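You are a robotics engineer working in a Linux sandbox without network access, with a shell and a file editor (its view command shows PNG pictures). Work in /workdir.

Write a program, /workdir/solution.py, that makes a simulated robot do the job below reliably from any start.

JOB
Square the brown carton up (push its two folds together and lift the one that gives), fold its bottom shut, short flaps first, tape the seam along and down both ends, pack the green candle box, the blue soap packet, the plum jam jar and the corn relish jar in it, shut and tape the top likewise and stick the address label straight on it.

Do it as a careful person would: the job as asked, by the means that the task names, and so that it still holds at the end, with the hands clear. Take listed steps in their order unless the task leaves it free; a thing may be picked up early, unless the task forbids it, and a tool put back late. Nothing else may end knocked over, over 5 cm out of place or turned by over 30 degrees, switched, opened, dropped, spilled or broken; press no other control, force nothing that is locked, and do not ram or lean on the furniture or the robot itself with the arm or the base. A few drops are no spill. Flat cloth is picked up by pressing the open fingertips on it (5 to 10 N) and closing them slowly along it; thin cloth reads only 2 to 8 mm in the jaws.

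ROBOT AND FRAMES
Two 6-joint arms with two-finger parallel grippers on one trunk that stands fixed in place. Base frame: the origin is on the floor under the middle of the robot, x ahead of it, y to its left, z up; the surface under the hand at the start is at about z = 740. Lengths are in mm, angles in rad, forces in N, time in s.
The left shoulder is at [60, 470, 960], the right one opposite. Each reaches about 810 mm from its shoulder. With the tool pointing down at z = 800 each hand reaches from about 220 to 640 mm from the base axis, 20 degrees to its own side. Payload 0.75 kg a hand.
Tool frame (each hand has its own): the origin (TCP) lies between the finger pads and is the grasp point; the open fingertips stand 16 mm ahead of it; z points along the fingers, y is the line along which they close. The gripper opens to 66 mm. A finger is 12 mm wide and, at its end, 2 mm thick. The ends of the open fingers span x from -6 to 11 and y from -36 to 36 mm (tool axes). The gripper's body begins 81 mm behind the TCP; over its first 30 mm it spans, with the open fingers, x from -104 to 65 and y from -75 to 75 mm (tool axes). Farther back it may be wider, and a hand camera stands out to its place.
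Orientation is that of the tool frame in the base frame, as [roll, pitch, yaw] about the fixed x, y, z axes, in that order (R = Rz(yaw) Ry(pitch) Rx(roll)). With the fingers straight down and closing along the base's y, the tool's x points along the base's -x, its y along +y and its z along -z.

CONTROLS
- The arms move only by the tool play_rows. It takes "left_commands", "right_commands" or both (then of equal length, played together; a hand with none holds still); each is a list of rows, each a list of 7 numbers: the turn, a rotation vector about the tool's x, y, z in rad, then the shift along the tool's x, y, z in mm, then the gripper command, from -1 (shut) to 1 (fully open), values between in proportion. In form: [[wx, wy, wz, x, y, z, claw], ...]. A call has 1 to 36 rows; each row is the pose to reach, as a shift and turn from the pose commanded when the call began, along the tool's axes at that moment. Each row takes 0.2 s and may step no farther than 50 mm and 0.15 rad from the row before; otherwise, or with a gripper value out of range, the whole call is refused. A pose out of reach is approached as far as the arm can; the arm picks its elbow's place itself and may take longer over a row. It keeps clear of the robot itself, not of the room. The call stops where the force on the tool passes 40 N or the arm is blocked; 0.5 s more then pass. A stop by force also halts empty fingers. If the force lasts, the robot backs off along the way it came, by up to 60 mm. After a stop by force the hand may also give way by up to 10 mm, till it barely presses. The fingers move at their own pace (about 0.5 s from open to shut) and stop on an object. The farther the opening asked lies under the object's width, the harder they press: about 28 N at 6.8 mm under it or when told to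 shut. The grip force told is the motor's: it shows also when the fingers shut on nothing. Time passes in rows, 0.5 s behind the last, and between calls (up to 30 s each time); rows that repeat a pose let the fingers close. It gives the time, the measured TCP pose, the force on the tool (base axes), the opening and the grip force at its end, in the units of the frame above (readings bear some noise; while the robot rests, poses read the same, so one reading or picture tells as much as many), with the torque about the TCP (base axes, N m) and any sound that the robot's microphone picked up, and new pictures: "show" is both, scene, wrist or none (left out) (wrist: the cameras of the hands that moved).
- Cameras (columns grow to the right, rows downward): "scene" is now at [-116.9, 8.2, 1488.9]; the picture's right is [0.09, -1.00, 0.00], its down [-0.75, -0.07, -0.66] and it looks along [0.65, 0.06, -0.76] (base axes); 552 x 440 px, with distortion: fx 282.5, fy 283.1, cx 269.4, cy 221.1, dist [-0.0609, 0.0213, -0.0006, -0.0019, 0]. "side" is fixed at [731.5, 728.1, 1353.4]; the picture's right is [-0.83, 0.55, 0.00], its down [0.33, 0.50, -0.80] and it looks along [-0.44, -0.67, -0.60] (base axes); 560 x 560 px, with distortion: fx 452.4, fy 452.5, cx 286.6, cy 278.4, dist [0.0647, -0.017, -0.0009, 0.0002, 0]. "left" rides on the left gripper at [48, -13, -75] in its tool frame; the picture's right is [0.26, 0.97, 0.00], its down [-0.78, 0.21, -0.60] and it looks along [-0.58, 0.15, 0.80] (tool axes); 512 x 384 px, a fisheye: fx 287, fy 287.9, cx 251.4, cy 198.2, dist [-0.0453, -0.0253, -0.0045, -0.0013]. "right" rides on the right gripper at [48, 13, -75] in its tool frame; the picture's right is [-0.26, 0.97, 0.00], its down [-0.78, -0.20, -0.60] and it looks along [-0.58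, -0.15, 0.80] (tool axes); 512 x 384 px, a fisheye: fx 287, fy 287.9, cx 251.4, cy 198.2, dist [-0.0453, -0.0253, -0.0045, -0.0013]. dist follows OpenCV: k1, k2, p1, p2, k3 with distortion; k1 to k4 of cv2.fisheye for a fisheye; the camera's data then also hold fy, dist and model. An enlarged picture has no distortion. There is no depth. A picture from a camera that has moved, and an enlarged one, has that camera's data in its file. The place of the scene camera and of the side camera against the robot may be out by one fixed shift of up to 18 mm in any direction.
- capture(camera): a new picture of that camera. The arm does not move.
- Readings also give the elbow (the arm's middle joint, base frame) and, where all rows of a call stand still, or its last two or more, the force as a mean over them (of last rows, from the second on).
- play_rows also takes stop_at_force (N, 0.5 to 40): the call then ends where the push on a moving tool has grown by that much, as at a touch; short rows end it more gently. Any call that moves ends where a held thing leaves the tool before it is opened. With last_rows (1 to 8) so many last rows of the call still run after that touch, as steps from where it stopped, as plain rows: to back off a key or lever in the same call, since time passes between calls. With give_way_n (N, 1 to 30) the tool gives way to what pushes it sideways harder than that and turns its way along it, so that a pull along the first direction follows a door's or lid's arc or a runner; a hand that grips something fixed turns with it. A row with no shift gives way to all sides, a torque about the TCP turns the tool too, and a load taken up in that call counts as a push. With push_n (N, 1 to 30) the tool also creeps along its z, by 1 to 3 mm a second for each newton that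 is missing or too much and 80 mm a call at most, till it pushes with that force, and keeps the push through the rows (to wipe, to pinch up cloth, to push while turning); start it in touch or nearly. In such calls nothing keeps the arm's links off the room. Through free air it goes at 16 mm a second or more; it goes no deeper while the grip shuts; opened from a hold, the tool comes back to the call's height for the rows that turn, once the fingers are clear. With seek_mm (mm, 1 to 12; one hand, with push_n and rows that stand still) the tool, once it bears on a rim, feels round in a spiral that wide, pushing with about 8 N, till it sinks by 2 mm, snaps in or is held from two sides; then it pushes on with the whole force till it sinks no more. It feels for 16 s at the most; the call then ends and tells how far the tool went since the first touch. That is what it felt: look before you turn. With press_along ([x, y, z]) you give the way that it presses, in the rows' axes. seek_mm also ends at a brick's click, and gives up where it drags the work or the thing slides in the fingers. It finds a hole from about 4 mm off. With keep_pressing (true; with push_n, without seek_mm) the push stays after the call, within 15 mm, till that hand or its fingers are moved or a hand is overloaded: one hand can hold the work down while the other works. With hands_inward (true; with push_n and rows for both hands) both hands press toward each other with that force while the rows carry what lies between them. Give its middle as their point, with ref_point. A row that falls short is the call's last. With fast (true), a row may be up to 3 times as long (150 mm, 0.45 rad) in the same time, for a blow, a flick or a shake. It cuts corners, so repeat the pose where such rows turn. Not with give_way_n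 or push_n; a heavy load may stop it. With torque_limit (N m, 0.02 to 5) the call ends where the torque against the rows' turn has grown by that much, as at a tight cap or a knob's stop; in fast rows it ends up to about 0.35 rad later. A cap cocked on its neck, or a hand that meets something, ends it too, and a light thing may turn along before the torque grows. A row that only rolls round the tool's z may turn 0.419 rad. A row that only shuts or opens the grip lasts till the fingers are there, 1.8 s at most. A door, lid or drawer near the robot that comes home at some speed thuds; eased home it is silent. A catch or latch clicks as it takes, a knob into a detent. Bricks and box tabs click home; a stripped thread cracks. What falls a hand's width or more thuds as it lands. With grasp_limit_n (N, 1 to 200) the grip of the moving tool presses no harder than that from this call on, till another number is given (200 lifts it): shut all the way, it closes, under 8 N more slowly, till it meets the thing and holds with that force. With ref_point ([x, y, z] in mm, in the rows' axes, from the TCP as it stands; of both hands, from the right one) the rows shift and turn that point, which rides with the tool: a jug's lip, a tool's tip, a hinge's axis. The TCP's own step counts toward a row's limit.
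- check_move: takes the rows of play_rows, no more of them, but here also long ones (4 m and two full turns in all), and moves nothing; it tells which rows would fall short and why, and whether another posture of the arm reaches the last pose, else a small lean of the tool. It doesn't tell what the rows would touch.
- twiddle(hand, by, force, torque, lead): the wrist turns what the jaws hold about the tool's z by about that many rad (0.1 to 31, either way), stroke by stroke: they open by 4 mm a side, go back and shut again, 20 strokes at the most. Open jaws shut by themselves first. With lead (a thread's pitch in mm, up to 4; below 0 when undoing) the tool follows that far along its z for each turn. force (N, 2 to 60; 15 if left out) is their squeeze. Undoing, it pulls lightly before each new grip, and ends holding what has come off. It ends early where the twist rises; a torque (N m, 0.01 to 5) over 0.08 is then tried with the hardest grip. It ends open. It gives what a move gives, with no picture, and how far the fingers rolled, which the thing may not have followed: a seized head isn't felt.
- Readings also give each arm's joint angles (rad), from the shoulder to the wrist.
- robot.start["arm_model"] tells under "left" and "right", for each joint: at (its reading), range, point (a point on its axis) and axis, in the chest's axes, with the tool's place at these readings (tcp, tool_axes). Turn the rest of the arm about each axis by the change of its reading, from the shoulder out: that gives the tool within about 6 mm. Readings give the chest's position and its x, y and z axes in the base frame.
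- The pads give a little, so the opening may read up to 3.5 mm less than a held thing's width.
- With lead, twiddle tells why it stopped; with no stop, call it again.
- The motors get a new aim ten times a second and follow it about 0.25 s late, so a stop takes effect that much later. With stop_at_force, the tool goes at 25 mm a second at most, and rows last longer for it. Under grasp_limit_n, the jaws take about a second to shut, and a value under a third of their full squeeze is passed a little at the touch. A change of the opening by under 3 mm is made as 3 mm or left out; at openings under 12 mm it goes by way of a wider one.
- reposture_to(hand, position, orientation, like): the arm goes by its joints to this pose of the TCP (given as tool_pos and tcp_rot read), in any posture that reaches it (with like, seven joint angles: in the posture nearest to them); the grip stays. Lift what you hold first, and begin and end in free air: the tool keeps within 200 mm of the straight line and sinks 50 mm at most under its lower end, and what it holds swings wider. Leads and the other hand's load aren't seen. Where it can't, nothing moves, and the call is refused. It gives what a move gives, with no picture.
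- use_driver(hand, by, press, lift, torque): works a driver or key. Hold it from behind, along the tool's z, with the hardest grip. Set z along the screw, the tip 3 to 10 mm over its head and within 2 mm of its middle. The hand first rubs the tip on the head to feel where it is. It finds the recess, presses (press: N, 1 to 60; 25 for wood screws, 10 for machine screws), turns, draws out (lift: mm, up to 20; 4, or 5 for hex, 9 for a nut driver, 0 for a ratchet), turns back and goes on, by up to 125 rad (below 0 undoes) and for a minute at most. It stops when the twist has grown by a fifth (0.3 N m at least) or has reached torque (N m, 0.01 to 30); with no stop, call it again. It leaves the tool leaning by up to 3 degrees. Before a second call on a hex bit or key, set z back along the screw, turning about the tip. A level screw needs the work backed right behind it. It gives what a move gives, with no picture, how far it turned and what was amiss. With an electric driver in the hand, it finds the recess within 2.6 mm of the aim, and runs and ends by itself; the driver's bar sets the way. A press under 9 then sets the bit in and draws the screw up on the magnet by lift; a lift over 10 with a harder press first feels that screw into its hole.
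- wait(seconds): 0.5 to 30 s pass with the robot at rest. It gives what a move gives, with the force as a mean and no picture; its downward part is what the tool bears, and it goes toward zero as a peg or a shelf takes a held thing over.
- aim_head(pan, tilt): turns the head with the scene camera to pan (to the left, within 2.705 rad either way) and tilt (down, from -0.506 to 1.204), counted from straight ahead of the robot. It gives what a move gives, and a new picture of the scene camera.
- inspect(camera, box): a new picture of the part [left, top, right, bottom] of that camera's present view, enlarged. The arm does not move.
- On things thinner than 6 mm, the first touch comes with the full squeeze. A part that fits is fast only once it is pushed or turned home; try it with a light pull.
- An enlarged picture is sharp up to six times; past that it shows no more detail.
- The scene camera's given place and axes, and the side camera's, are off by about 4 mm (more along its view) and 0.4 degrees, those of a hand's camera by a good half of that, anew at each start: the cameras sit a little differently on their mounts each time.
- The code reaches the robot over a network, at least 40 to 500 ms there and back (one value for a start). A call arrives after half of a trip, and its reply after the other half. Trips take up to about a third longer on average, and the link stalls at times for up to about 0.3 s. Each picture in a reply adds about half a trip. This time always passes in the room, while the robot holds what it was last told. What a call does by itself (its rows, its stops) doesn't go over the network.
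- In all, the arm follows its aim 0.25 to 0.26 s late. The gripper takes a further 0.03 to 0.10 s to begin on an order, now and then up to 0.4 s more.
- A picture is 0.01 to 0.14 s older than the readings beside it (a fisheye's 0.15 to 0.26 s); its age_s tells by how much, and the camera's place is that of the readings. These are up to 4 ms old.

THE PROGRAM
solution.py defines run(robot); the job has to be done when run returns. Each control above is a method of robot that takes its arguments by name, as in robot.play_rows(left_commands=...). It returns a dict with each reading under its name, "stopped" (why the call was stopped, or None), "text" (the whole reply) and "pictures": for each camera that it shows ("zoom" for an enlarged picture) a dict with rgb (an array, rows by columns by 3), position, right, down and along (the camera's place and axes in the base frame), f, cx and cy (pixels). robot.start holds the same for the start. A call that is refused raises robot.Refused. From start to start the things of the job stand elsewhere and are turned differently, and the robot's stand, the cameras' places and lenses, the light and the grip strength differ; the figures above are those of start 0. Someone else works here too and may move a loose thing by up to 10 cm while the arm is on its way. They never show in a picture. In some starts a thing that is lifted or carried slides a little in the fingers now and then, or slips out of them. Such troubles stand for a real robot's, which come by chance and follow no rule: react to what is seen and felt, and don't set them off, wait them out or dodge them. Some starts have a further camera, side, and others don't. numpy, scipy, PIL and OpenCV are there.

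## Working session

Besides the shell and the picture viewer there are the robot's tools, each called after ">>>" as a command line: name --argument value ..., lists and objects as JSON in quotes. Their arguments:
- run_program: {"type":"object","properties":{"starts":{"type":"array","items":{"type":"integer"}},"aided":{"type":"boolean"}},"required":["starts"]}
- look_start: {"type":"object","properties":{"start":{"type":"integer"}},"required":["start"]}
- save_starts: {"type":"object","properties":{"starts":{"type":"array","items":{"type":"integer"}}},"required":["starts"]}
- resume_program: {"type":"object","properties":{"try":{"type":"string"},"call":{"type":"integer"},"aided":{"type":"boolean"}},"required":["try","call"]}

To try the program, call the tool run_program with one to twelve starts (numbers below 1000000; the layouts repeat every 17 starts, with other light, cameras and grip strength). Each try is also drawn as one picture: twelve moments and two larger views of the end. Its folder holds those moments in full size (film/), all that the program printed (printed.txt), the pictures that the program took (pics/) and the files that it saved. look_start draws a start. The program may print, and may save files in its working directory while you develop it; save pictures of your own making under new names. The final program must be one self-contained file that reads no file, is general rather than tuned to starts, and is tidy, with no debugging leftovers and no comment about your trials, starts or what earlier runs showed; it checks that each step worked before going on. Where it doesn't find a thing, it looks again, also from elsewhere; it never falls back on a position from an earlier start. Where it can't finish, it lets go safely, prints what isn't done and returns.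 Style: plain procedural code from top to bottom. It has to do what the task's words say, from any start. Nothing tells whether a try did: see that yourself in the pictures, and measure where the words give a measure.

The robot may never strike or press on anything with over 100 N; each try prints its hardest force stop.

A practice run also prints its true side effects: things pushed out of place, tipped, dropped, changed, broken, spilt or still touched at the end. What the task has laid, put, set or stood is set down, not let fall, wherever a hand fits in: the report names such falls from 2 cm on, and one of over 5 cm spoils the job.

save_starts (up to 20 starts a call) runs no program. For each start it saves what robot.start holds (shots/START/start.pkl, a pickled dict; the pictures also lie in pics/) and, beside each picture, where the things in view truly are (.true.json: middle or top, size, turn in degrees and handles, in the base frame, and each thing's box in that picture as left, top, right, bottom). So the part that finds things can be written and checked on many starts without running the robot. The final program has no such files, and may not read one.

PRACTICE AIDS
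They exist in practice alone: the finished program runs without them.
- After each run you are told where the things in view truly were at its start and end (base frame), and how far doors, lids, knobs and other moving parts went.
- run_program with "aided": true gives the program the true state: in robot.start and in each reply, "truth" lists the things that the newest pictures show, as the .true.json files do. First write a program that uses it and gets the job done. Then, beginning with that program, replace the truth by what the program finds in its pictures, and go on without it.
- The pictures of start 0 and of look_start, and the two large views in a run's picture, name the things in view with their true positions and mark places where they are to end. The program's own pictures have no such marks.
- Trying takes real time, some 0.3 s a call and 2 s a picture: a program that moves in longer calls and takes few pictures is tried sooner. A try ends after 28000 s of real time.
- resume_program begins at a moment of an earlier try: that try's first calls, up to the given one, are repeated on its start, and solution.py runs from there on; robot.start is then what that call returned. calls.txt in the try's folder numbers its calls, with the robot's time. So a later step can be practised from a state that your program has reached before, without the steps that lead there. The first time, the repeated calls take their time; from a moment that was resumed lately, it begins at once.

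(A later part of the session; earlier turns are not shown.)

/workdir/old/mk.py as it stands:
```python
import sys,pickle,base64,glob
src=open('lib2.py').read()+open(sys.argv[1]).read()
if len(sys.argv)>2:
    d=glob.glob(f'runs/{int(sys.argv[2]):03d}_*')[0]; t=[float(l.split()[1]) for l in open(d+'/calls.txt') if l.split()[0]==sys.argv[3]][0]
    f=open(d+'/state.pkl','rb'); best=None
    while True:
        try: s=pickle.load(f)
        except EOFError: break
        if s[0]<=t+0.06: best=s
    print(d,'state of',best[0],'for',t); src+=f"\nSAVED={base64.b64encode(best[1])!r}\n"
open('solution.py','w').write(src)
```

```bash
cd /workdir && cat model.py && cat dev.py && cat mk.py
```

```text
# --------------------------------------------------------------- the carton
# Carton axes: u runs along the long walls (away from the right arm), n across them
# (toward the left arm). A point (a, b, c) is counted from the middle of the upper opening.

LONG, SHORT, HIGH, FLAP, CARD = 240.0, 170.0, 101.0, 85.0, 3.5
RIM = {'standing': TABLE + FLAP + HIGH + 1, 'upright': TABLE + HIGH + 2}
GOODS = {'green candle box': (100, 40, 40), 'blue soap packet': (70, 45, 30),
         'plum jam jar': (52, 52, 67), 'corn relish jar': (52, 52, 67)}


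def box_axes():
    u = WORLD['box']['u']
    return u, np.cross(Z, u)


def set_box(**changes):
    """Note how the carton is: its state, its middle on the table, u and the walls' angle."""
    box = WORLD.setdefault('box', {})
    box.update(changes)
    box['middle'] = np.r_[box['middle'][:2], TABLE]
    u, n = box_axes()
    length = LONG + SHORT * abs(cosd(box['wall'])) + 2 * CARD
    width = SHORT * sind(box['wall']) + 2 * CARD
    if box['state'] == 'lying':
        size = np.array([length, HIGH + 2 * FLAP, width])
    else:
        size = np.array([length, width, RIM[box['state']] - TABLE + box.get('flaps_up', FLAP)])
        size[1] += 2 * box.get('spread', 0)
    WORLD['blocks']['carton'] = block(box['middle'] + Z * size[2] / 2, size, np.c_[u, n, Z])


def at(a, b, c):
    u, n = box_axes()
    return WORLD['box']['middle'] + a * u + b * n + (RIM[WORLD['box']['state']] - TABLE + c) * Z


def where(point):
    return np.array([*box_axes(), Z]) @ (point - at(0, 0, 0))


def on_long_flap(side, a, r, fold):
    """A point on a long flap's outer face, r from its crease; side=1 is the left arm's side."""
    return at(a, side * (SHORT / 2 + 1 - r * sind(fold) + 2 * cosd(fold)),
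              r * cosd(fold) + 2 * sind(fold))


def on_short_flap(end, b, r, fold):
    """A point on a short flap's outer face, r from its crease; end=1 is the far end."""
    return at(end * (LONG / 2 - r * sind(fold) + 2 * cosd(fold)), b,
              r * cosd(fold) + 2 * sind(fold) - 4)


def slanting(azimuth, lean, flip):
    """Fingers down, their tips leaning the way that is turned from u toward n by azimuth."""
    return leaning(turn(Z, azimuth) @ WORLD['box']['u'], lean, flip)


# ================= development harness (never in the final program) =================
import pickle, base64, traceback
np.set_printoptions(precision=1, suppress=True, linewidth=200)
DRY = globals().get('DRY', False)
def log(*a):
    if DRY:
        if 'option' in str(a[0]): print(*a)
    else:
        with open('log.txt', 'a') as f: print(f"[{LINK.get('calls',0)} {LINK['reply']['time']}]", *a, file=f)
def save_state():
    if DRY: return
    with open('state.pkl', 'ab') as f: pickle.dump((LINK['calls'], pickle.dumps((ARM, {k: v for k, v in WORLD.items() if k != 'truth'}))), f)
class Counting:
    def __init__(s, robot): s._r = robot
    def __getattr__(s, n):
        f = getattr(s._r, n)
        if n in ('start', 'Refused'): return f
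        def call(**kw):
            r = f(**kw); LINK['calls'] += 1
            for t in r.get('truth', []): WORLD.setdefault('truth', {})[t['name']] = t
            x = [l[:170] for l in r['text'].split('\n') if l.startswith(('stopped', 'heard')) or 'leant' in l or 'out of reach' in l]
            if x: log('!!', x)
            if n == 'play_rows' and not DRY:
                with open('forces.pkl', 'ab') as g: pickle.dump((LINK['calls'], {h: (ARM[h]['command'], r[h + '_joint angles'], r[h + '_tool_pos'], r[h + '_tcp_rot'], r[h + '_contact_force'], r[h + '_wrist_torque']) for h in HANDS}), g)
            if r.get('pictures') and 'truth' in r and not DRY:
                with open('truth.pkl', 'ab') as g: pickle.dump((LINK['calls'], LINK.get('stage'), r['truth'], {h: (joints(h), gap(h)) for h in HANDS}, dict(WORLD.get('box', {}))), g)
            return r
        return call
def note(tag):
    if DRY: return
    log(tag, *[f"{h[0]}: e={pose(h)[0]-aim(h)[0]} F={np.array(LINK['reply'][h+'_contact_force']).round()} gap={gap(h):.0f}" for h in HANDS])
_choose = choose
def choose(hand, options, skip=('carton', 'arm'), held=False):
    i, q = _choose(hand, options, skip, held); keys = options[i]; Q = trace(hand, keys, q)
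    c = clearances(hand, Q, max(k[2] for k in keys), skip); c = {n: round(v.min()) for n, v in c.items() if v.min() < (5 if DRY else 15) and (n != 'table' or (LINK['stage'] == 'turn_over' and v.min() < -3)) and (n!='stand' or v.min()<-12)}
    m = min(map(joint_margin, Q)); b = np.abs(Q[:, 4]).min()
    e = Q[:,2].min()-CRANK
    if DRY and not globals().get('VERBOSE'):
        w = {**{n.split()[-2 if ' ' in n else 0]: v for n, v in c.items() if v < 0}, **({'m': round(m, 2)} if m < 0.08 else {}), **({'q4': round(b, 2)} if b < 0.12 else {}), **({'el': round(e, 2)} if e < 0.25 else {})}
        LINK.setdefault('warn', {})[LINK['stage'] + ':' + hand[0] + (str(len(WORLD['blocks'])) + '+' * (ARM[hand]['load'] is not None) if 'pack' in LINK['stage'] else '')] = ','.join(f'{k}={v}' for k, v in w.items())
    else: log(f"   {LINK.get('stage')} {hand} option {i}/{len(options)} margin {m:.2f} q4 {b:.2f} elbow {e:.2f}", c)
    return i, q
def true_carton():
    T = WORLD['truth']; t = T['brown carton']; seen = {t['name']: t for t in LINK['last_truth']}
    s = ' '.join(''.join(w[0] for w in n.split()[2:]) + f"={v['now']:.0f}" for n, v in sorted(seen.items()) if n.startswith('brown carton') and 'now' in v)
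    ws = [abs(k - seen['brown carton ' + w + ' wall']['now']) for w, k in (('left', 0), ('right', 0), ('back', 180)) if 'brown carton ' + w + ' wall' in seen]
    wall = ws[0] if ws else WORLD.get('box',{'wall':0})['wall']; u = -heading(t['yaw']); c = np.array(t['centre'])
    lying = t['tilt'] < 45
    if lying: middle = c - SHORT / 2 * cosd(wall) * u
    elif u @ heading(STATION_YAW) > 0: middle = c - SHORT / 2 * (u * cosd(wall) + np.cross(Z, u) * sind(wall))
    else: u = -u; middle = c - SHORT / 2 * (-u * cosd(wall) + np.cross(Z, u) * sind(wall))
    return middle, u, wall, f"tilt={t['tilt']} z={t['foot_top_z']} " + s
def set_things(names):
    T = WORLD['truth']
    for n in names:
        if n not in T: continue
        t = T[n]; R = turn(Z, t['yaw']); WORLD.setdefault('things', {})[n] = (np.array(t['centre']), t['yaw'])
        if n == 'address label': WORLD['blocks']['feeder'] = block(np.array(t['centre']) + R @ [0, 14, -37], [120, 142, 78], R)
        else: WORLD['blocks'][n] = block(t['centre'], t['size'], R)
def project(pic, P):
    d = np.asarray(P, float) - pic['position']; x, y, z = d @ pic['right'], d @ pic['down'], d @ pic['along']
    return np.stack([pic['cx'] + pic['f'] * x / z, pic['cy'] + pic['f'] * y / z], -1)
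def zoom_on(P, half, camera='scene'):
    pic = WORLD['views'][camera]; c = project(pic, P); w = half * pic['f'] / np.linalg.norm(P - pic['position']); k = 440 / 552 if camera == 'scene' else 1
    r = LINK['robot'].inspect(camera=camera, box=[int(max(0, c[0] - w)), int(max(0, c[1] - w * k)), int(min(551, c[0] + w)), int(min(439, c[1] + w * k))])
    LINK['last_truth'] = r.get('truth', []); return r
def look_at_table():
    r = LINK['robot'].aim_head(pan=0.0, tilt=0.9); LINK['last_truth'] = r['truth']
    WORLD['views'] = {c: {k: v for k, v in p.items() if k != 'rgb'} for c, p in {**LINK['robot'].start['pictures'], **r['pictures']}.items()}
    set_things([*GOODS, 'red tape gun', 'address label']); middle, u, wall, s = true_carton()
    set_box(state='lying', middle=middle, u=u, wall=0)
    C = [(330,102),(415,105),(426,11),(415,5),(339,39),(315,105),(306,-20),(403,64),(447,-31),(466,-82),(458,-57),(322,52),(393,115),(468,83),(348,-29),(345,48),(359,124)]
    i = np.argmin(np.linalg.norm(np.array(C) - WORLD['truth']['brown carton']['centre'][:2], axis=1)); slope = turn(Y, -54)
    foot = [640,670,660,670,545,572,560,590,730,730,680,620,610,740,700,570,690][i]; edge = [220,230,170,130,170,230,90,160,130,110,50,170,240,160,120,150,230][i]
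    if globals().get('TRUE_LEAFLET'): WORLD['blocks']['leaflet'] = block([foot, edge - 210, TABLE] + slope @ [164, 0, -30], [340, 430, 70], slope)
    if not DRY: zoom_on(np.array([420, 330, 760.]), 300); zoom_on(WORLD['things']['address label'][0], 150)
def look_at_carton():
    if DRY: return
    zoom_on(WORLD['blocks']['carton'][0], 290); middle, u, wall, s = true_carton(); box = WORLD['box']
    log(f"look {middle[:2]} yaw {yaw_of(u):.0f} wall {wall:.0f} (off {(middle-box['middle'])[:2]} {wrap(yaw_of(u)-yaw_of(box['u'])):.0f} {wall-box['wall']:.0f})", s)
    set_box(middle=middle, u=u, wall=wall); set_things([n for n in GOODS if n in WORLD['blocks']])
def run(robot):
    LINK['calls'] = globals().get('CALLS', 0); connect(Counting(robot))
    WORLD['truth'] = {t['name']: t for t in robot.start.get('truth', [])}
    if 'SAVED' in globals():
        a, w = pickle.loads(base64.b64decode(SAVED)); ARM.update(a); WORLD.update(w)
    for stage in STAGES:
        LINK['stage'] = stage
        if not DRY: log('=====', stage); save_state()
        try: eval(stage if '(' in stage else stage + '()')
        except Trouble as e:
            print('TROUBLE in', stage, e, [f.name+':'+str(f.lineno) for f in traceback.extract_tb(e.__traceback__)[2:]]); log('TROUBLE', e); return finish()
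    if not DRY: log('===== end'); save_state(); print('done', LINK['reply']['time']); finish()
def finish():
    if DRY: return
    zoom_on(WORLD['blocks']['carton'][0], 300, 'side' if 'side' in WORLD['views'] else 'scene'); log('END', true_carton()[3])
def check(hand, keys):
    Q = trace(hand, [aim(hand), *keys], ARM[hand]['q'])
    if Q is None: return
    c = clearances(hand, Q, 22, ('carton',)); c = {n: round(v.min()) for n, v in c.items() if v.min() < 10 and (n != 'stand' or v.min() < -12)}
    m = min(map(joint_margin, Q)); b = np.abs(Q[:, 4]).min()
    if min([0,*[v + 12 * (n in ('stand', 'arm')) - 10 * (n == 'leaflet') for n, v in c.items()]]) < -6 or m < 0.1 or b < 0.15 or Q[:,2].min()-CRANK < 0.35: log(f"   {LINK.get('stage')} option: check {where(keys[-1][0]+keys[-1][1]@WORLD['hold'][0]).round()} margin {m:.2f} q4 {b:.2f} elbow {Q[:,2].min()-CRANK:.2f}", c)
def gun_seen(P):
    for cam in ('scene', 'side'):
        t = {t['name']: t for t in zoom_on(P, 230, cam).get('truth', [])}.get('red tape gun')
        if t: return t
    log('no gun in truth')
def look_at_gun():
    if DRY: return
    old = WORLD['things'].get('red tape gun', (np.array([550, 380, 769.]),))[0]; t = gun_seen(old); set_things(['red tape gun', *[n for n in GOODS if n in WORLD['blocks']]]); log('gun', t and (t['centre'], t['yaw'], t['tilt']))
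def look_at_held_gun():
    if DRY: return
    p, R = pose('left'); offset, held = WORLD['hold']; t = gun_seen(p + R @ (offset - held @ ROLLER))
    if not t: return
    G = R @ WORLD['held0']; v = unit(G.T @ (np.array(t['handles'][0]) - t['centre'])); w = np.cross(unit([-93.3, -17.2, 0]), v)
    G = G @ Rotation.from_rotvec(w).as_matrix(); roller = np.array(t['centre']) + G @ ROLLER
    WORLD['hold'] = R.T @ (roller - p), R.T @ G; log('   held', np.degrees(w), 'roller', where(roller), 'was', where(p + R @ offset))
def see_roller(P=None):
    if not DRY: zoom_on(pose('left')[0] + pose('left')[1] @ WORLD['hold'][0] if P is None else P, 130, 'scene' if P is None and where(pose('left')[0])[0] < 100 else 'side')
DRY_WIDTH = {'take_gun': 22}
def look_at_good(name):
    if DRY: return
    zoom_on(WORLD['things'][name][0], 200); set_things([n for n in GOODS if n in WORLD['blocks']])
def see_goods():
    if DRY: return
    r = LINK['robot'].capture(camera='left')
    for t in r['truth']:
        if t['name'] in GOODS and t['name'] not in WORLD['blocks']: log('   in', t['name'], where(np.array(t['centre'])), round(wrap(t['yaw'] - yaw_of(WORLD['box']['u']), 180)), t['tilt'])
def look_at_label():
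    if DRY: return
    zoom_on(WORLD['things']['address label'][0], 150); set_things(['address label'])
def see_label(tag):
    if DRY: return
    note(tag); zoom_on(pose('right')[0] if tag != 'end' else at(0, 0, 0), 130, 'side' if tag in ('end', 'up 40', 'up 10') and 'side' in WORLD['views'] else 'scene'); t = WORLD['truth']['address label']; log('   label', t['centre'], t['yaw'], t['tilt'], t['foot_top_z'])
"""mk.py FIRST LAST [TRY_FOLDER] : solution.py for the stages FIRST..LAST (resumed at FIRST from that try)"""
import sys,pickle,base64,glob,re,os
ALL=[l.strip() for l in open('stages.txt') if l.strip()]
def source(extra=''):
    return ''.join(open(f).read() for f in ['core.py','model.py']+sorted(glob.glob('work?.py'))+['dev.py'])+(open('exp.py').read() if os.path.exists('exp.py') else '')+extra
if __name__=='__main__':
    a,b=sys.argv[1:3]; i=ALL.index(a); stages=ALL[i:ALL.index(b)+1] if b in ALL else b.split(';')
    extra=f'\nSTAGES={stages!r}\n'
    if len(sys.argv)>3:
        d=glob.glob(f'runs/{int(sys.argv[3]):03d}_start'+(sys.argv[4] if len(sys.argv)>4 else '*'))[0]; marks=[l for l in open(d+'/log.txt') if '=====' in l]
        line=[l for l in marks if l.split('===== ')[1].strip()==a] or [marks[-1]]
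        call=int(line[0][1:].split()[0]); f=open(d+'/state.pkl','rb')
        while True:
            s=pickle.load(f)
            if s[0]==call: break
        extra+=f'CALLS={call}\nSAVED={base64.b64encode(s[1])!r}\n'; print('resume',os.path.basename(d),'call',call,line[0].strip())
    open('solution.py','w').write(source(extra))
```

```bash
cd /workdir && cat work1.py
```

```text
# ------------------------------------------------- squaring and standing up

STATION_YAW = 35.0


def left_fold_keys(walls, share, swing, tilt, offset):
    """The edge of the shut left fingertips follows the left fold, which stays on the table."""
    u, n = box_axes()
    keys = []
    for wall in walls:
        squeeze = np.interp(wall, [25, 75], [14, 4])
        along = (LONG + SHORT) / 2 + 1 - squeeze - share * SHORT * (1 - cosd(wall))
        point = WORLD['box']['middle'] + along * u + offset * n + np.interp(wall, [40, 88], [6, 8.5]) * Z
        R = turn(u, -tilt) @ turn(Z, swing) @ leaning(-u, max(22, wall - 54))
        keys.append((point - R @ [11, 0, 16], R, 0))
    return keys


def right_fold_keys(walls, share, offset, flip):
    """The outer right fingertip sits in the groove of the right fold and leads it along its arc.

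    From square on, the inner fingertip presses on top and the outer one lies behind the wall.
    """
    u, n = box_axes()

    def key(wall, radius, inward, up, lean, opening, finger):
        along = (SHORT - (LONG + SHORT) / 2 - 1 - radius * cosd(wall)
                 - share * SHORT * (1 - cosd(min(wall, 88))) + inward)
        point = WORLD['box']['middle'] + along * u + offset * n + (4.5 + radius * sind(wall) + up) * Z
        return tips_at(point, axes(u * sind(lean) - Z * cosd(lean), flip * u), opening, finger * flip)

    keys = []
    for wall in walls:
        if wall <= 88:
            keys.append(key(wall, SHORT - np.interp(wall, [30, 80], [0, 6]),
                            np.interp(wall, [25, 75], [13, 0]), 0, np.interp(wall, [20, 60], [15, 12]), 54, -1))
        elif wall <= 91:
            keys.append(key(88, SHORT, 55, -3, 25 * (wall == 91), 54 if wall == 89 else OPEN, 1))
        else:
            keys.append(key(wall, SHORT, 55 - 28 * np.tan(np.radians(wall - 90)), -3, 25, OPEN, 1))
    return keys


def push_off_feeder():
    """Slide the flat carton away from the label feeder, to make room for the right hand."""
    def keys(offset, lean):
        u, n = box_axes()
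        R = leaning(u, lean)
        fold = WORLD['box']['middle'] - (LONG + SHORT) / 2 * u + offset * n + 3 * Z - R @ [11, 0, 16]
        return [(fold + along * u + up * Z, R, 0) for along, up in ((30, 110), (-6, 45), (-12, 0), (55, 0), (45, 60))]

    way = approach({'right': lambda: [keys(offset, lean) for offset in (20, 40, 70, 100) for lean in (0, -12)]},
                   look_at_carton)['right']
    move('right', *way[1:], step=10)
    set_box(middle=WORLD['box']['middle'] + 50 * WORLD['box']['u'])
    look_at_carton()


def fold_path(hand, walls, way):
    """From above the table beside the fold, then along its arc."""
    keys = (left_fold_keys if hand == 'left' else right_fold_keys)(walls, *way)
    out = 27 * SIDE[hand] * box_axes()[0]
    return [shifted(keys[0], out + 50 * Z), shifted(keys[0], out + 8 * Z), *keys,
            shifted(keys[-1], out / 2 + 10 * Z), shifted(keys[-1], out + 45 * Z)]


def fold_ways():
    """How each hand is best turned to its fold, and how the two share the way."""
    def best(hand, ways, walls):
        return ways[choose(hand, [fold_path(hand, walls, way) for way in ways])[0]]

    walls = [2, 8, 30, 60, 88, 91, 128]
    offset = best('right', [(0.4, offset, flip) for offset in (0, 20, -20, 35) for flip in (1, -1)], walls)[1]
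    left = best('left', [(share, swing, tilt, across) for swing in (0, -20, 20) for tilt in (0, 20, 35)
                         for share in (0.8, 0.4, 0) for across in (0, 35, -25) if abs(across - offset) < 50],
                [2, 30, 55, 70, 88])
    return {'left': left, 'right': best('right', [(left[0], offset, flip) for flip in (1, -1)], walls)}


def squeeze():
    """By how many mm the hands press the folds together."""
    return sum(lag(h, -SIDE[h] * WORLD['box']['u']) for h in HANDS)


def span():
    return np.linalg.norm(pose('left')[0] - pose('right')[0])


def catch_folds(ways, walls, height):
    """Feel for the table, bring the right fingertip to a height over it and close in on the folds.

    Returns each hand's keys for the angles in walls, put right by what was felt.
    """
    keys = approach({h: lambda h=h: [fold_path(h, walls[h], ways[h])] for h in HANDS}, look_at_carton)
    play({h: k[1:2] for h, k in keys.items()}, step=20)
    feel({h: -Z for h in HANDS}, 39)
    fix = {h: Z * (pose(h)[0][2] - keys[h][2][0][2] + (height if h == 'right' else -2)) for h in HANDS}
    out = {h: SIDE[h] * WORLD['box']['u'] for h in HANDS}
    move('right', shifted(keys['right'][2], fix['right'] + 27 * out['right'] + 4 * Z), step=6)
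    for distance in (27, 20):
        play({h: [shifted(k[2], fix[h] + distance * out[h])] for h, k in keys.items()}, step=5)
    fix['right'] += Z * np.clip(lag('right', Z), -3, 0)
    play({h: [shifted(k[2], fix[h])] for h, k in keys.items()}, step=5)
    log('touch', fix, round(squeeze(), 1)); note('squeezed')
    if abs(squeeze() - 26) > 6:
        more = np.clip(26 - squeeze(), -16, 16) / 2
        fix = {h: fix[h] - more * out[h] for h in HANDS}
        play({h: [shifted(k[2], fix[h])] for h, k in keys.items()}, step=5)
    return {h: [shifted(key, fix[h]) for key in k[2:]] for h, k in keys.items()}


def leave_folds():
    u = WORLD['box']['u']
    play({h: [shifted(aim(h), 24 * SIDE[h] * u + up * Z) for up in (2, 50)] for h in HANDS}, step=12)
    look_at_carton()


def free_carton():
    """Slide the flat carton out from under the robot's stand and away from the feeder."""
    if room_along('right', fold_path('right', [2, 8, 30], fold_ways()['right']), 'feeder') < 5:
        push_off_feeder()
    u, n = box_axes()
    lack = 205 - WORLD['box']['middle'][0] + (LONG + SHORT) / 2 * abs(u[0]) + (HIGH / 2 + FLAP) * abs(n[0])
    if lack > 8:
        catch_folds(fold_ways(), {h: [2] for h in HANDS}, 4)
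        play({h: [shifted(aim(h), -lack * n + 2 * Z)] for h in HANDS}, step=6)
        set_box(middle=WORLD['box']['middle'] - lack * n)
        leave_folds()


def square_up():
    """Push the folds together and lift the right one; bend the walls past square to set them."""
    rise = [2, *range(8, 89, 4)]
    walls = {'left': rise, 'right': [*rise, 89, 90, 90, 91, *range(92, 129, 4), *range(124, 99, -4)]}
    height = 10
    for _ in range(6):
        ways = fold_ways()
        keys = catch_folds(ways, walls, height)
        before = span()
        if squeeze() > 10:
            play({h: k[1:8] for h, k in keys.items()}, step=12)
            note(f'lifted {span() - before:.1f} {squeeze():.1f}'); zoom_on(aim('right')[0], 220); log(true_carton()[3])
            if squeeze() > 8 and span() < before - 7:
                break
            play({h: k[6::-1] for h, k in keys.items()}, step=12)
        height += 2 if squeeze() > 10 else -2.5
        leave_folds()
    else:
        raise Trouble('no fold gives')
    square, u = len(rise), WORLD['box']['u']
    play({h: k[8:square] for h, k in keys.items()}, step=14)
    move('right', keys['right'][square], step=8, bend=4)
    bear('right', 9)
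    move('right', *keys['right'][square + 1:square + 6], step=8, bend=4)
    bear('right', 14)
    note('caged'); zoom_on(aim('right')[0], 220); log(true_carton()[3])
    front = WORLD['box']['middle'] + (SHORT / 2 - ways['left'][0] * SHORT * (1 - cosd(88))) * u
    set_box(middle=front - SHORT / 2 * cosd(100) * u, wall=100)
    move('left', *keys['left'][-2:])
    park('left')
    for first in (square + 6, square + 10):
        move('right', *keys['right'][first:first + 4], step=12)
        bear('right', 12)
        note('bent'); zoom_on(aim('right')[0], 220); log(true_carton()[3])
    move('right', *keys['right'][square + 14:-2], step=12)
    look_at_carton()
    if WORLD['box']['wall'] < 80:
        raise Trouble('the carton did not open')


def upper_wall():
    """The middle of the lying carton's upper wall."""
    box = WORLD['box']
    return (box['middle'] - SHORT / 2 * cosd(box['wall']) * box['u']
            + (SHORT * sind(box['wall']) + 1.5 * CARD) * Z)


def carrying_keys(slant, offset, delay, flip):
    """Pinch the upper bottom flap, then carry the carton, bottom up, to the station."""
    u, n = box_axes()
    start, goal = upper_wall(), WORLD['station']

    def key(wall, M, bent, opening):
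        flap, normal = M @ [0, cosd(bent), sind(bent)], M @ [0, -sind(bent), cosd(bent)]
        point = wall + M @ [offset, HIGH / 2, 0] + (FLAP - 17) * flap
        return point, axes(M[:, 0] * sind(slant) - flap * cosd(slant), flip * normal), opening

    lying = np.c_[u, n, Z]
    pinch = key(start, lying, 16, OPEN)
    keys = [shifted(pinch, -55 * pinch[1][:, 2] - 16 * Z), shifted(pinch, -12 * Z), shifted(pinch, 0, 0)]
    for t, height in ((0, 125), (0.05, 175), (0.15, 190), (0.3, 200), (0.5, 200), (0.75, 190), (1, 170), (1, 134)):
        M = turn(Z, (STATION_YAW - yaw_of(u)) * t**delay) @ turn(u, 90 * t) @ lying
        middle = (start + (goal - start) * t) * [1, 1, 0] + (TABLE + height) * Z
        keys.append(key(middle + M @ [-20 * t, 0, SHORT / 2], M, 16 + 10 * min(1, 2 * t), 0))
    return keys + [shifted(keys[-1], 0, OPEN), shifted(keys[-1], -55 * keys[-1][1][:, 2], OPEN)]


def stand_up():
    """The left hand keeps the carton open while the right one takes it and stands it up."""
    def holding():
        point = upper_wall() + 55 * WORLD['box']['u']
        keys = [tips_at(point, slanting(azimuth, lean, flip), 0) for azimuth in (180, 210, 240)
                for lean in (25, 40) for flip in (1, -1)]
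        return [[shifted(k, 45 * Z), shifted(k, -3 * Z), shifted(k, 60 * Z)] for k in keys]

    held = approach({'left': holding}, look_at_carton, ('carton',))['left']
    move('left', held[1], step=12)
    bear('left', 8)
    ease('right')
    nudge('right', 45 * Z - 15 * WORLD['box']['u'], step=12)
    look_at_carton()
    if WORLD['box']['wall'] < 75:
        raise Trouble('the carton fell shut again')
    ways = [(slant, offset, delay, flip) for slant in (35, 45, 25) for offset in (0, -35)
            for delay in (1, 0.5, 2) for flip in (1, -1)]
    keys = approach({'right': lambda: [carrying_keys(*way) for way in ways]}, look_at_carton)['right']
    move('right', keys[1], step=15)
    move('right', keys[2], keys[2], keys[2], step=5)
    note('pinched')
    if not 1 < gap('right') < 7:
        raise Trouble('the flap is not between the fingers')
    ease('left')
    move('left', held[2], step=20)
    park('left')
    move('right', *keys[3:-3], step=22)
    note('hanging')
    move('right', keys[-3], step=8)
    jaws('right', OPEN)
    move('right', keys[-1], step=15)
    set_box(state='standing', middle=WORLD['station'], u=heading(STATION_YAW), wall=72)
    look_at_carton()


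# --------------------------------------------------------- folding the flaps

def front_wall():
    """The middle of the front wall's upper crease, also while the carton is askew."""
    wall = WORLD['box']['wall']
    return at((SHORT / 2 + 2) * cosd(wall), (SHORT / 2 + 2) * sind(wall), 0)


def draw_into_place(yaw):
    """Pinch the front flap from above and draw the carton to the station."""
    def keys(lean, flip):
        def key(crease, u, opening):
            R = axes(-Z * cosd(lean) - u * sind(lean), flip * np.cross(Z, u))
            return tips_at(crease + 40 * u + 61 * Z, R, opening)

        place = WORLD['station'] + (SHORT / 2 + 2) * heading(yaw + 90) + (at(0, 0, -1)[2] - TABLE) * Z
        pinch = key(front_wall(), WORLD['box']['u'], OPEN)
        return [shifted(pinch, 55 * Z), pinch, shifted(pinch, 0, 0), key(place, heading(yaw), 0)]

    way = approach({'left': lambda: [keys(lean, flip) for lean in (0, 10, 20) for flip in (1, -1)]},
                   look_at_carton)['left']
    move('left', way[1], step=15)
    jaws('left', 0)
    if not 1 < gap('left') < 7:
        raise Trouble('the front flap is not between the fingers')
    move('left', way[3], step=12)
    set_box(middle=WORLD['station'] - SHORT / 2 * cosd(WORLD['box']['wall']) * heading(yaw), u=heading(yaw))


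def release_flap():
    jaws('left', OPEN)
    nudge('left', 60 * Z)


def turn_for_taping():
    """The nearer the leaflet, the farther the carton is turned, so that the gun passes beside it."""
    yaw = np.interp(WORLD['station'][0], [365, 392], [35 if WORLD['box']['state'] == 'standing' else 42, 31])
    if abs(yaw_of(WORLD['box']['u']) - yaw) > 2.5 or np.linalg.norm(WORLD['box']['middle'] - WORLD['station']) > 12:
        draw_into_place(yaw)
        release_flap()


def squaring_keys(lean):
    """Push the near flap beside the pinched wall: the carton comes square and the flap folds in."""
    u, n = box_axes()

    def key(wall, inward, height, opening, across):
        back = -u * cosd(wall) - n * sind(wall)
        out = np.cross(back, Z)
        point = front_wall() - (LONG / 2 + 2) * u + across * back + (2 - inward) * out + (height - 2) * Z
        return tips_at(point, leaning(-out, lean, -1), opening)

    wall = min(WORLD['box']['wall'], 90)
    steps = ((0, 36, 3, 52, 50), (15, 42, 6, 52, 50), (30, 50, 8, 52, 50), (45, 55, 8, 40, 58),
             (60, 55, 6, 28, 68), (75, 52, 4, 16, 78), (90, 48, 2, 0, 80), (105, 46, 0, 0, 80))
    return [key(wall - 8, -25, 36, 52, 50), key(wall, 0, 36, 52, 50)] + [
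        key(90, r * sind(fold) + more, r * cosd(fold), opening, across)
        for fold, r, more, opening, across in steps]


def creasing_keys(end, first, last, roll, flip):
    """Astride an end wall, one finger folds the short flap in and squeezes it against the wall.

    Bent that far, the flap springs back only to level.
    """
    u, n = box_axes()
    R = axes(-(Z * cosd(roll) + n * sind(roll)) * cosd(24) - end * u * sind(24), flip * end * u)
    steps = ((0, 66, 66), (25, 62, 66), (45, 56, 66), (70, 50, 66), (90, 48, 66), (110, 48, 66),
             (125, 47, 58), (140, 44, 44), (155, 40, 26), (165, 38, 15), (170, 38, 8))
    keys = [tips_at(on_short_flap(end, 0, r, fold), R, opening, -flip)
            for fold, r, opening in steps if first <= fold <= last]
    way_out = [k for k in keys[:0:-1]] + [shifted(keys[1], 55 * Z - 15 * end * u)]
    return [shifted(keys[0], 20 * end * u + 8 * Z)] + keys + way_out


def crease(hand, end, first, last=170):
    keys = approach({hand: lambda: [creasing_keys(end, first, last, roll, flip)
                                    for roll in (0, 10, 20, 30, -10) for flip in (1, -1)]},
                    look_at_carton)[hand]
    half = len(keys) // 2 + 1
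    move(hand, *keys[1:half], step=6)
    note('creased')
    move(hand, *keys[half:], step=10)


def fold_bottom_short_flaps():
    draw_into_place(STATION_YAW)
    look_at_carton()
    keys = approach({'right': lambda: [squaring_keys(lean) for lean in (55, 50)]}, look_at_carton)['right']
    move('right', *keys[1:], step=6)
    settle('right')
    set_box(middle=WORLD['station'], wall=88)
    look_at_carton()
    if WORLD['box']['wall'] < 83:
        raise Trouble('the carton is not square')
    R = aim('right')[1]
    move('right', tips_at(on_short_flap(-1, 0, 48, 80), R, 0), tips_at(on_short_flap(-1, 0, 52, 50), R, 10),
         tips_at(at(-128, 0, 48), R, 40), tips_at(at(-140, 0, 10), R, 56), tips_at(at(-136, 0, -22), R, 56),
         tips_at(at(-127, 0, -22), R, 56), step=14)
    release_flap()
    crease('left', 1, 0)
    withdraw('right', 30)
    crease('right', -1, 25)
    look_at_carton()


def long_flap_keys(side, a, first, R):
    keys = [tips_at(on_long_flap(side, a, 60, fold), R, 0) for fold in range(first, 91, 15)]
    return [shifted(keys[0], 25 * side * box_axes()[1]), *keys, shifted(keys[-1], -5 * Z)]


def front_flap_options(first):
    return [long_flap_keys(1, 88, first, slanting(azimuth, lean, flip))
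            for azimuth in (-90, -110) for lean in (40, 46) for flip in (1, -1)]


def back_flap_options(first):
    """The shut fingers fold the back flap; in five more keys one of them reaches over the seam."""
    def keys(R, flip):
        point, raised = on_long_flap(-1, 80, 60, 90) - 6 * Z, turn(turn(Z, 40) @ box_axes()[0], 12) @ R
        return [*long_flap_keys(-1, 80, first, R), *[tips_at(point, raised, w, flip) for w in (0, 22, 44, OPEN)],
                tips_at(point - 4 * Z, R, OPEN, flip)]

    return [keys(slanting(40, lean, flip), flip) for lean in (45, 50) for flip in (1, -1)]


def hold_seam(keys):
    """The right hand takes over both long flaps, which frees the left one."""
    note('folded'); look_at_carton()
    move('right', *keys, step=7, bend=4)
    bear('right', 9)
    note('holding')
    n = box_axes()[1]
    move('left', shifted(aim('left'), 20 * n + 40 * Z), shifted(aim('left'), 100 * n + 100 * Z))
    set_box(flaps_up=0, spread=0)
    look_at_carton()


def fold_long_flaps():
    keys = approach({'left': lambda: front_flap_options(0), 'right': lambda: back_flap_options(0)}, look_at_carton)
    play({'left': keys['left'][1:], 'right': keys['right'][1:-5]}, step=7)
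    hold_seam(keys['right'][-5:])


def survey():
    WORLD['blocks'] = {}
    park(*HANDS)
    look_at_table()
    middle = WORLD['box']['middle']
    foot, slope = max(545, middle[0] + 200), turn(Y, -54)
    WORLD['blocks'].setdefault('leaflet', block([foot, -40, TABLE] + slope @ [164, 0, -35], [328, 560, 70], slope))
    WORLD['station'] = np.array([np.clip(middle[0] - 55, 365, 392), 5, TABLE])
```

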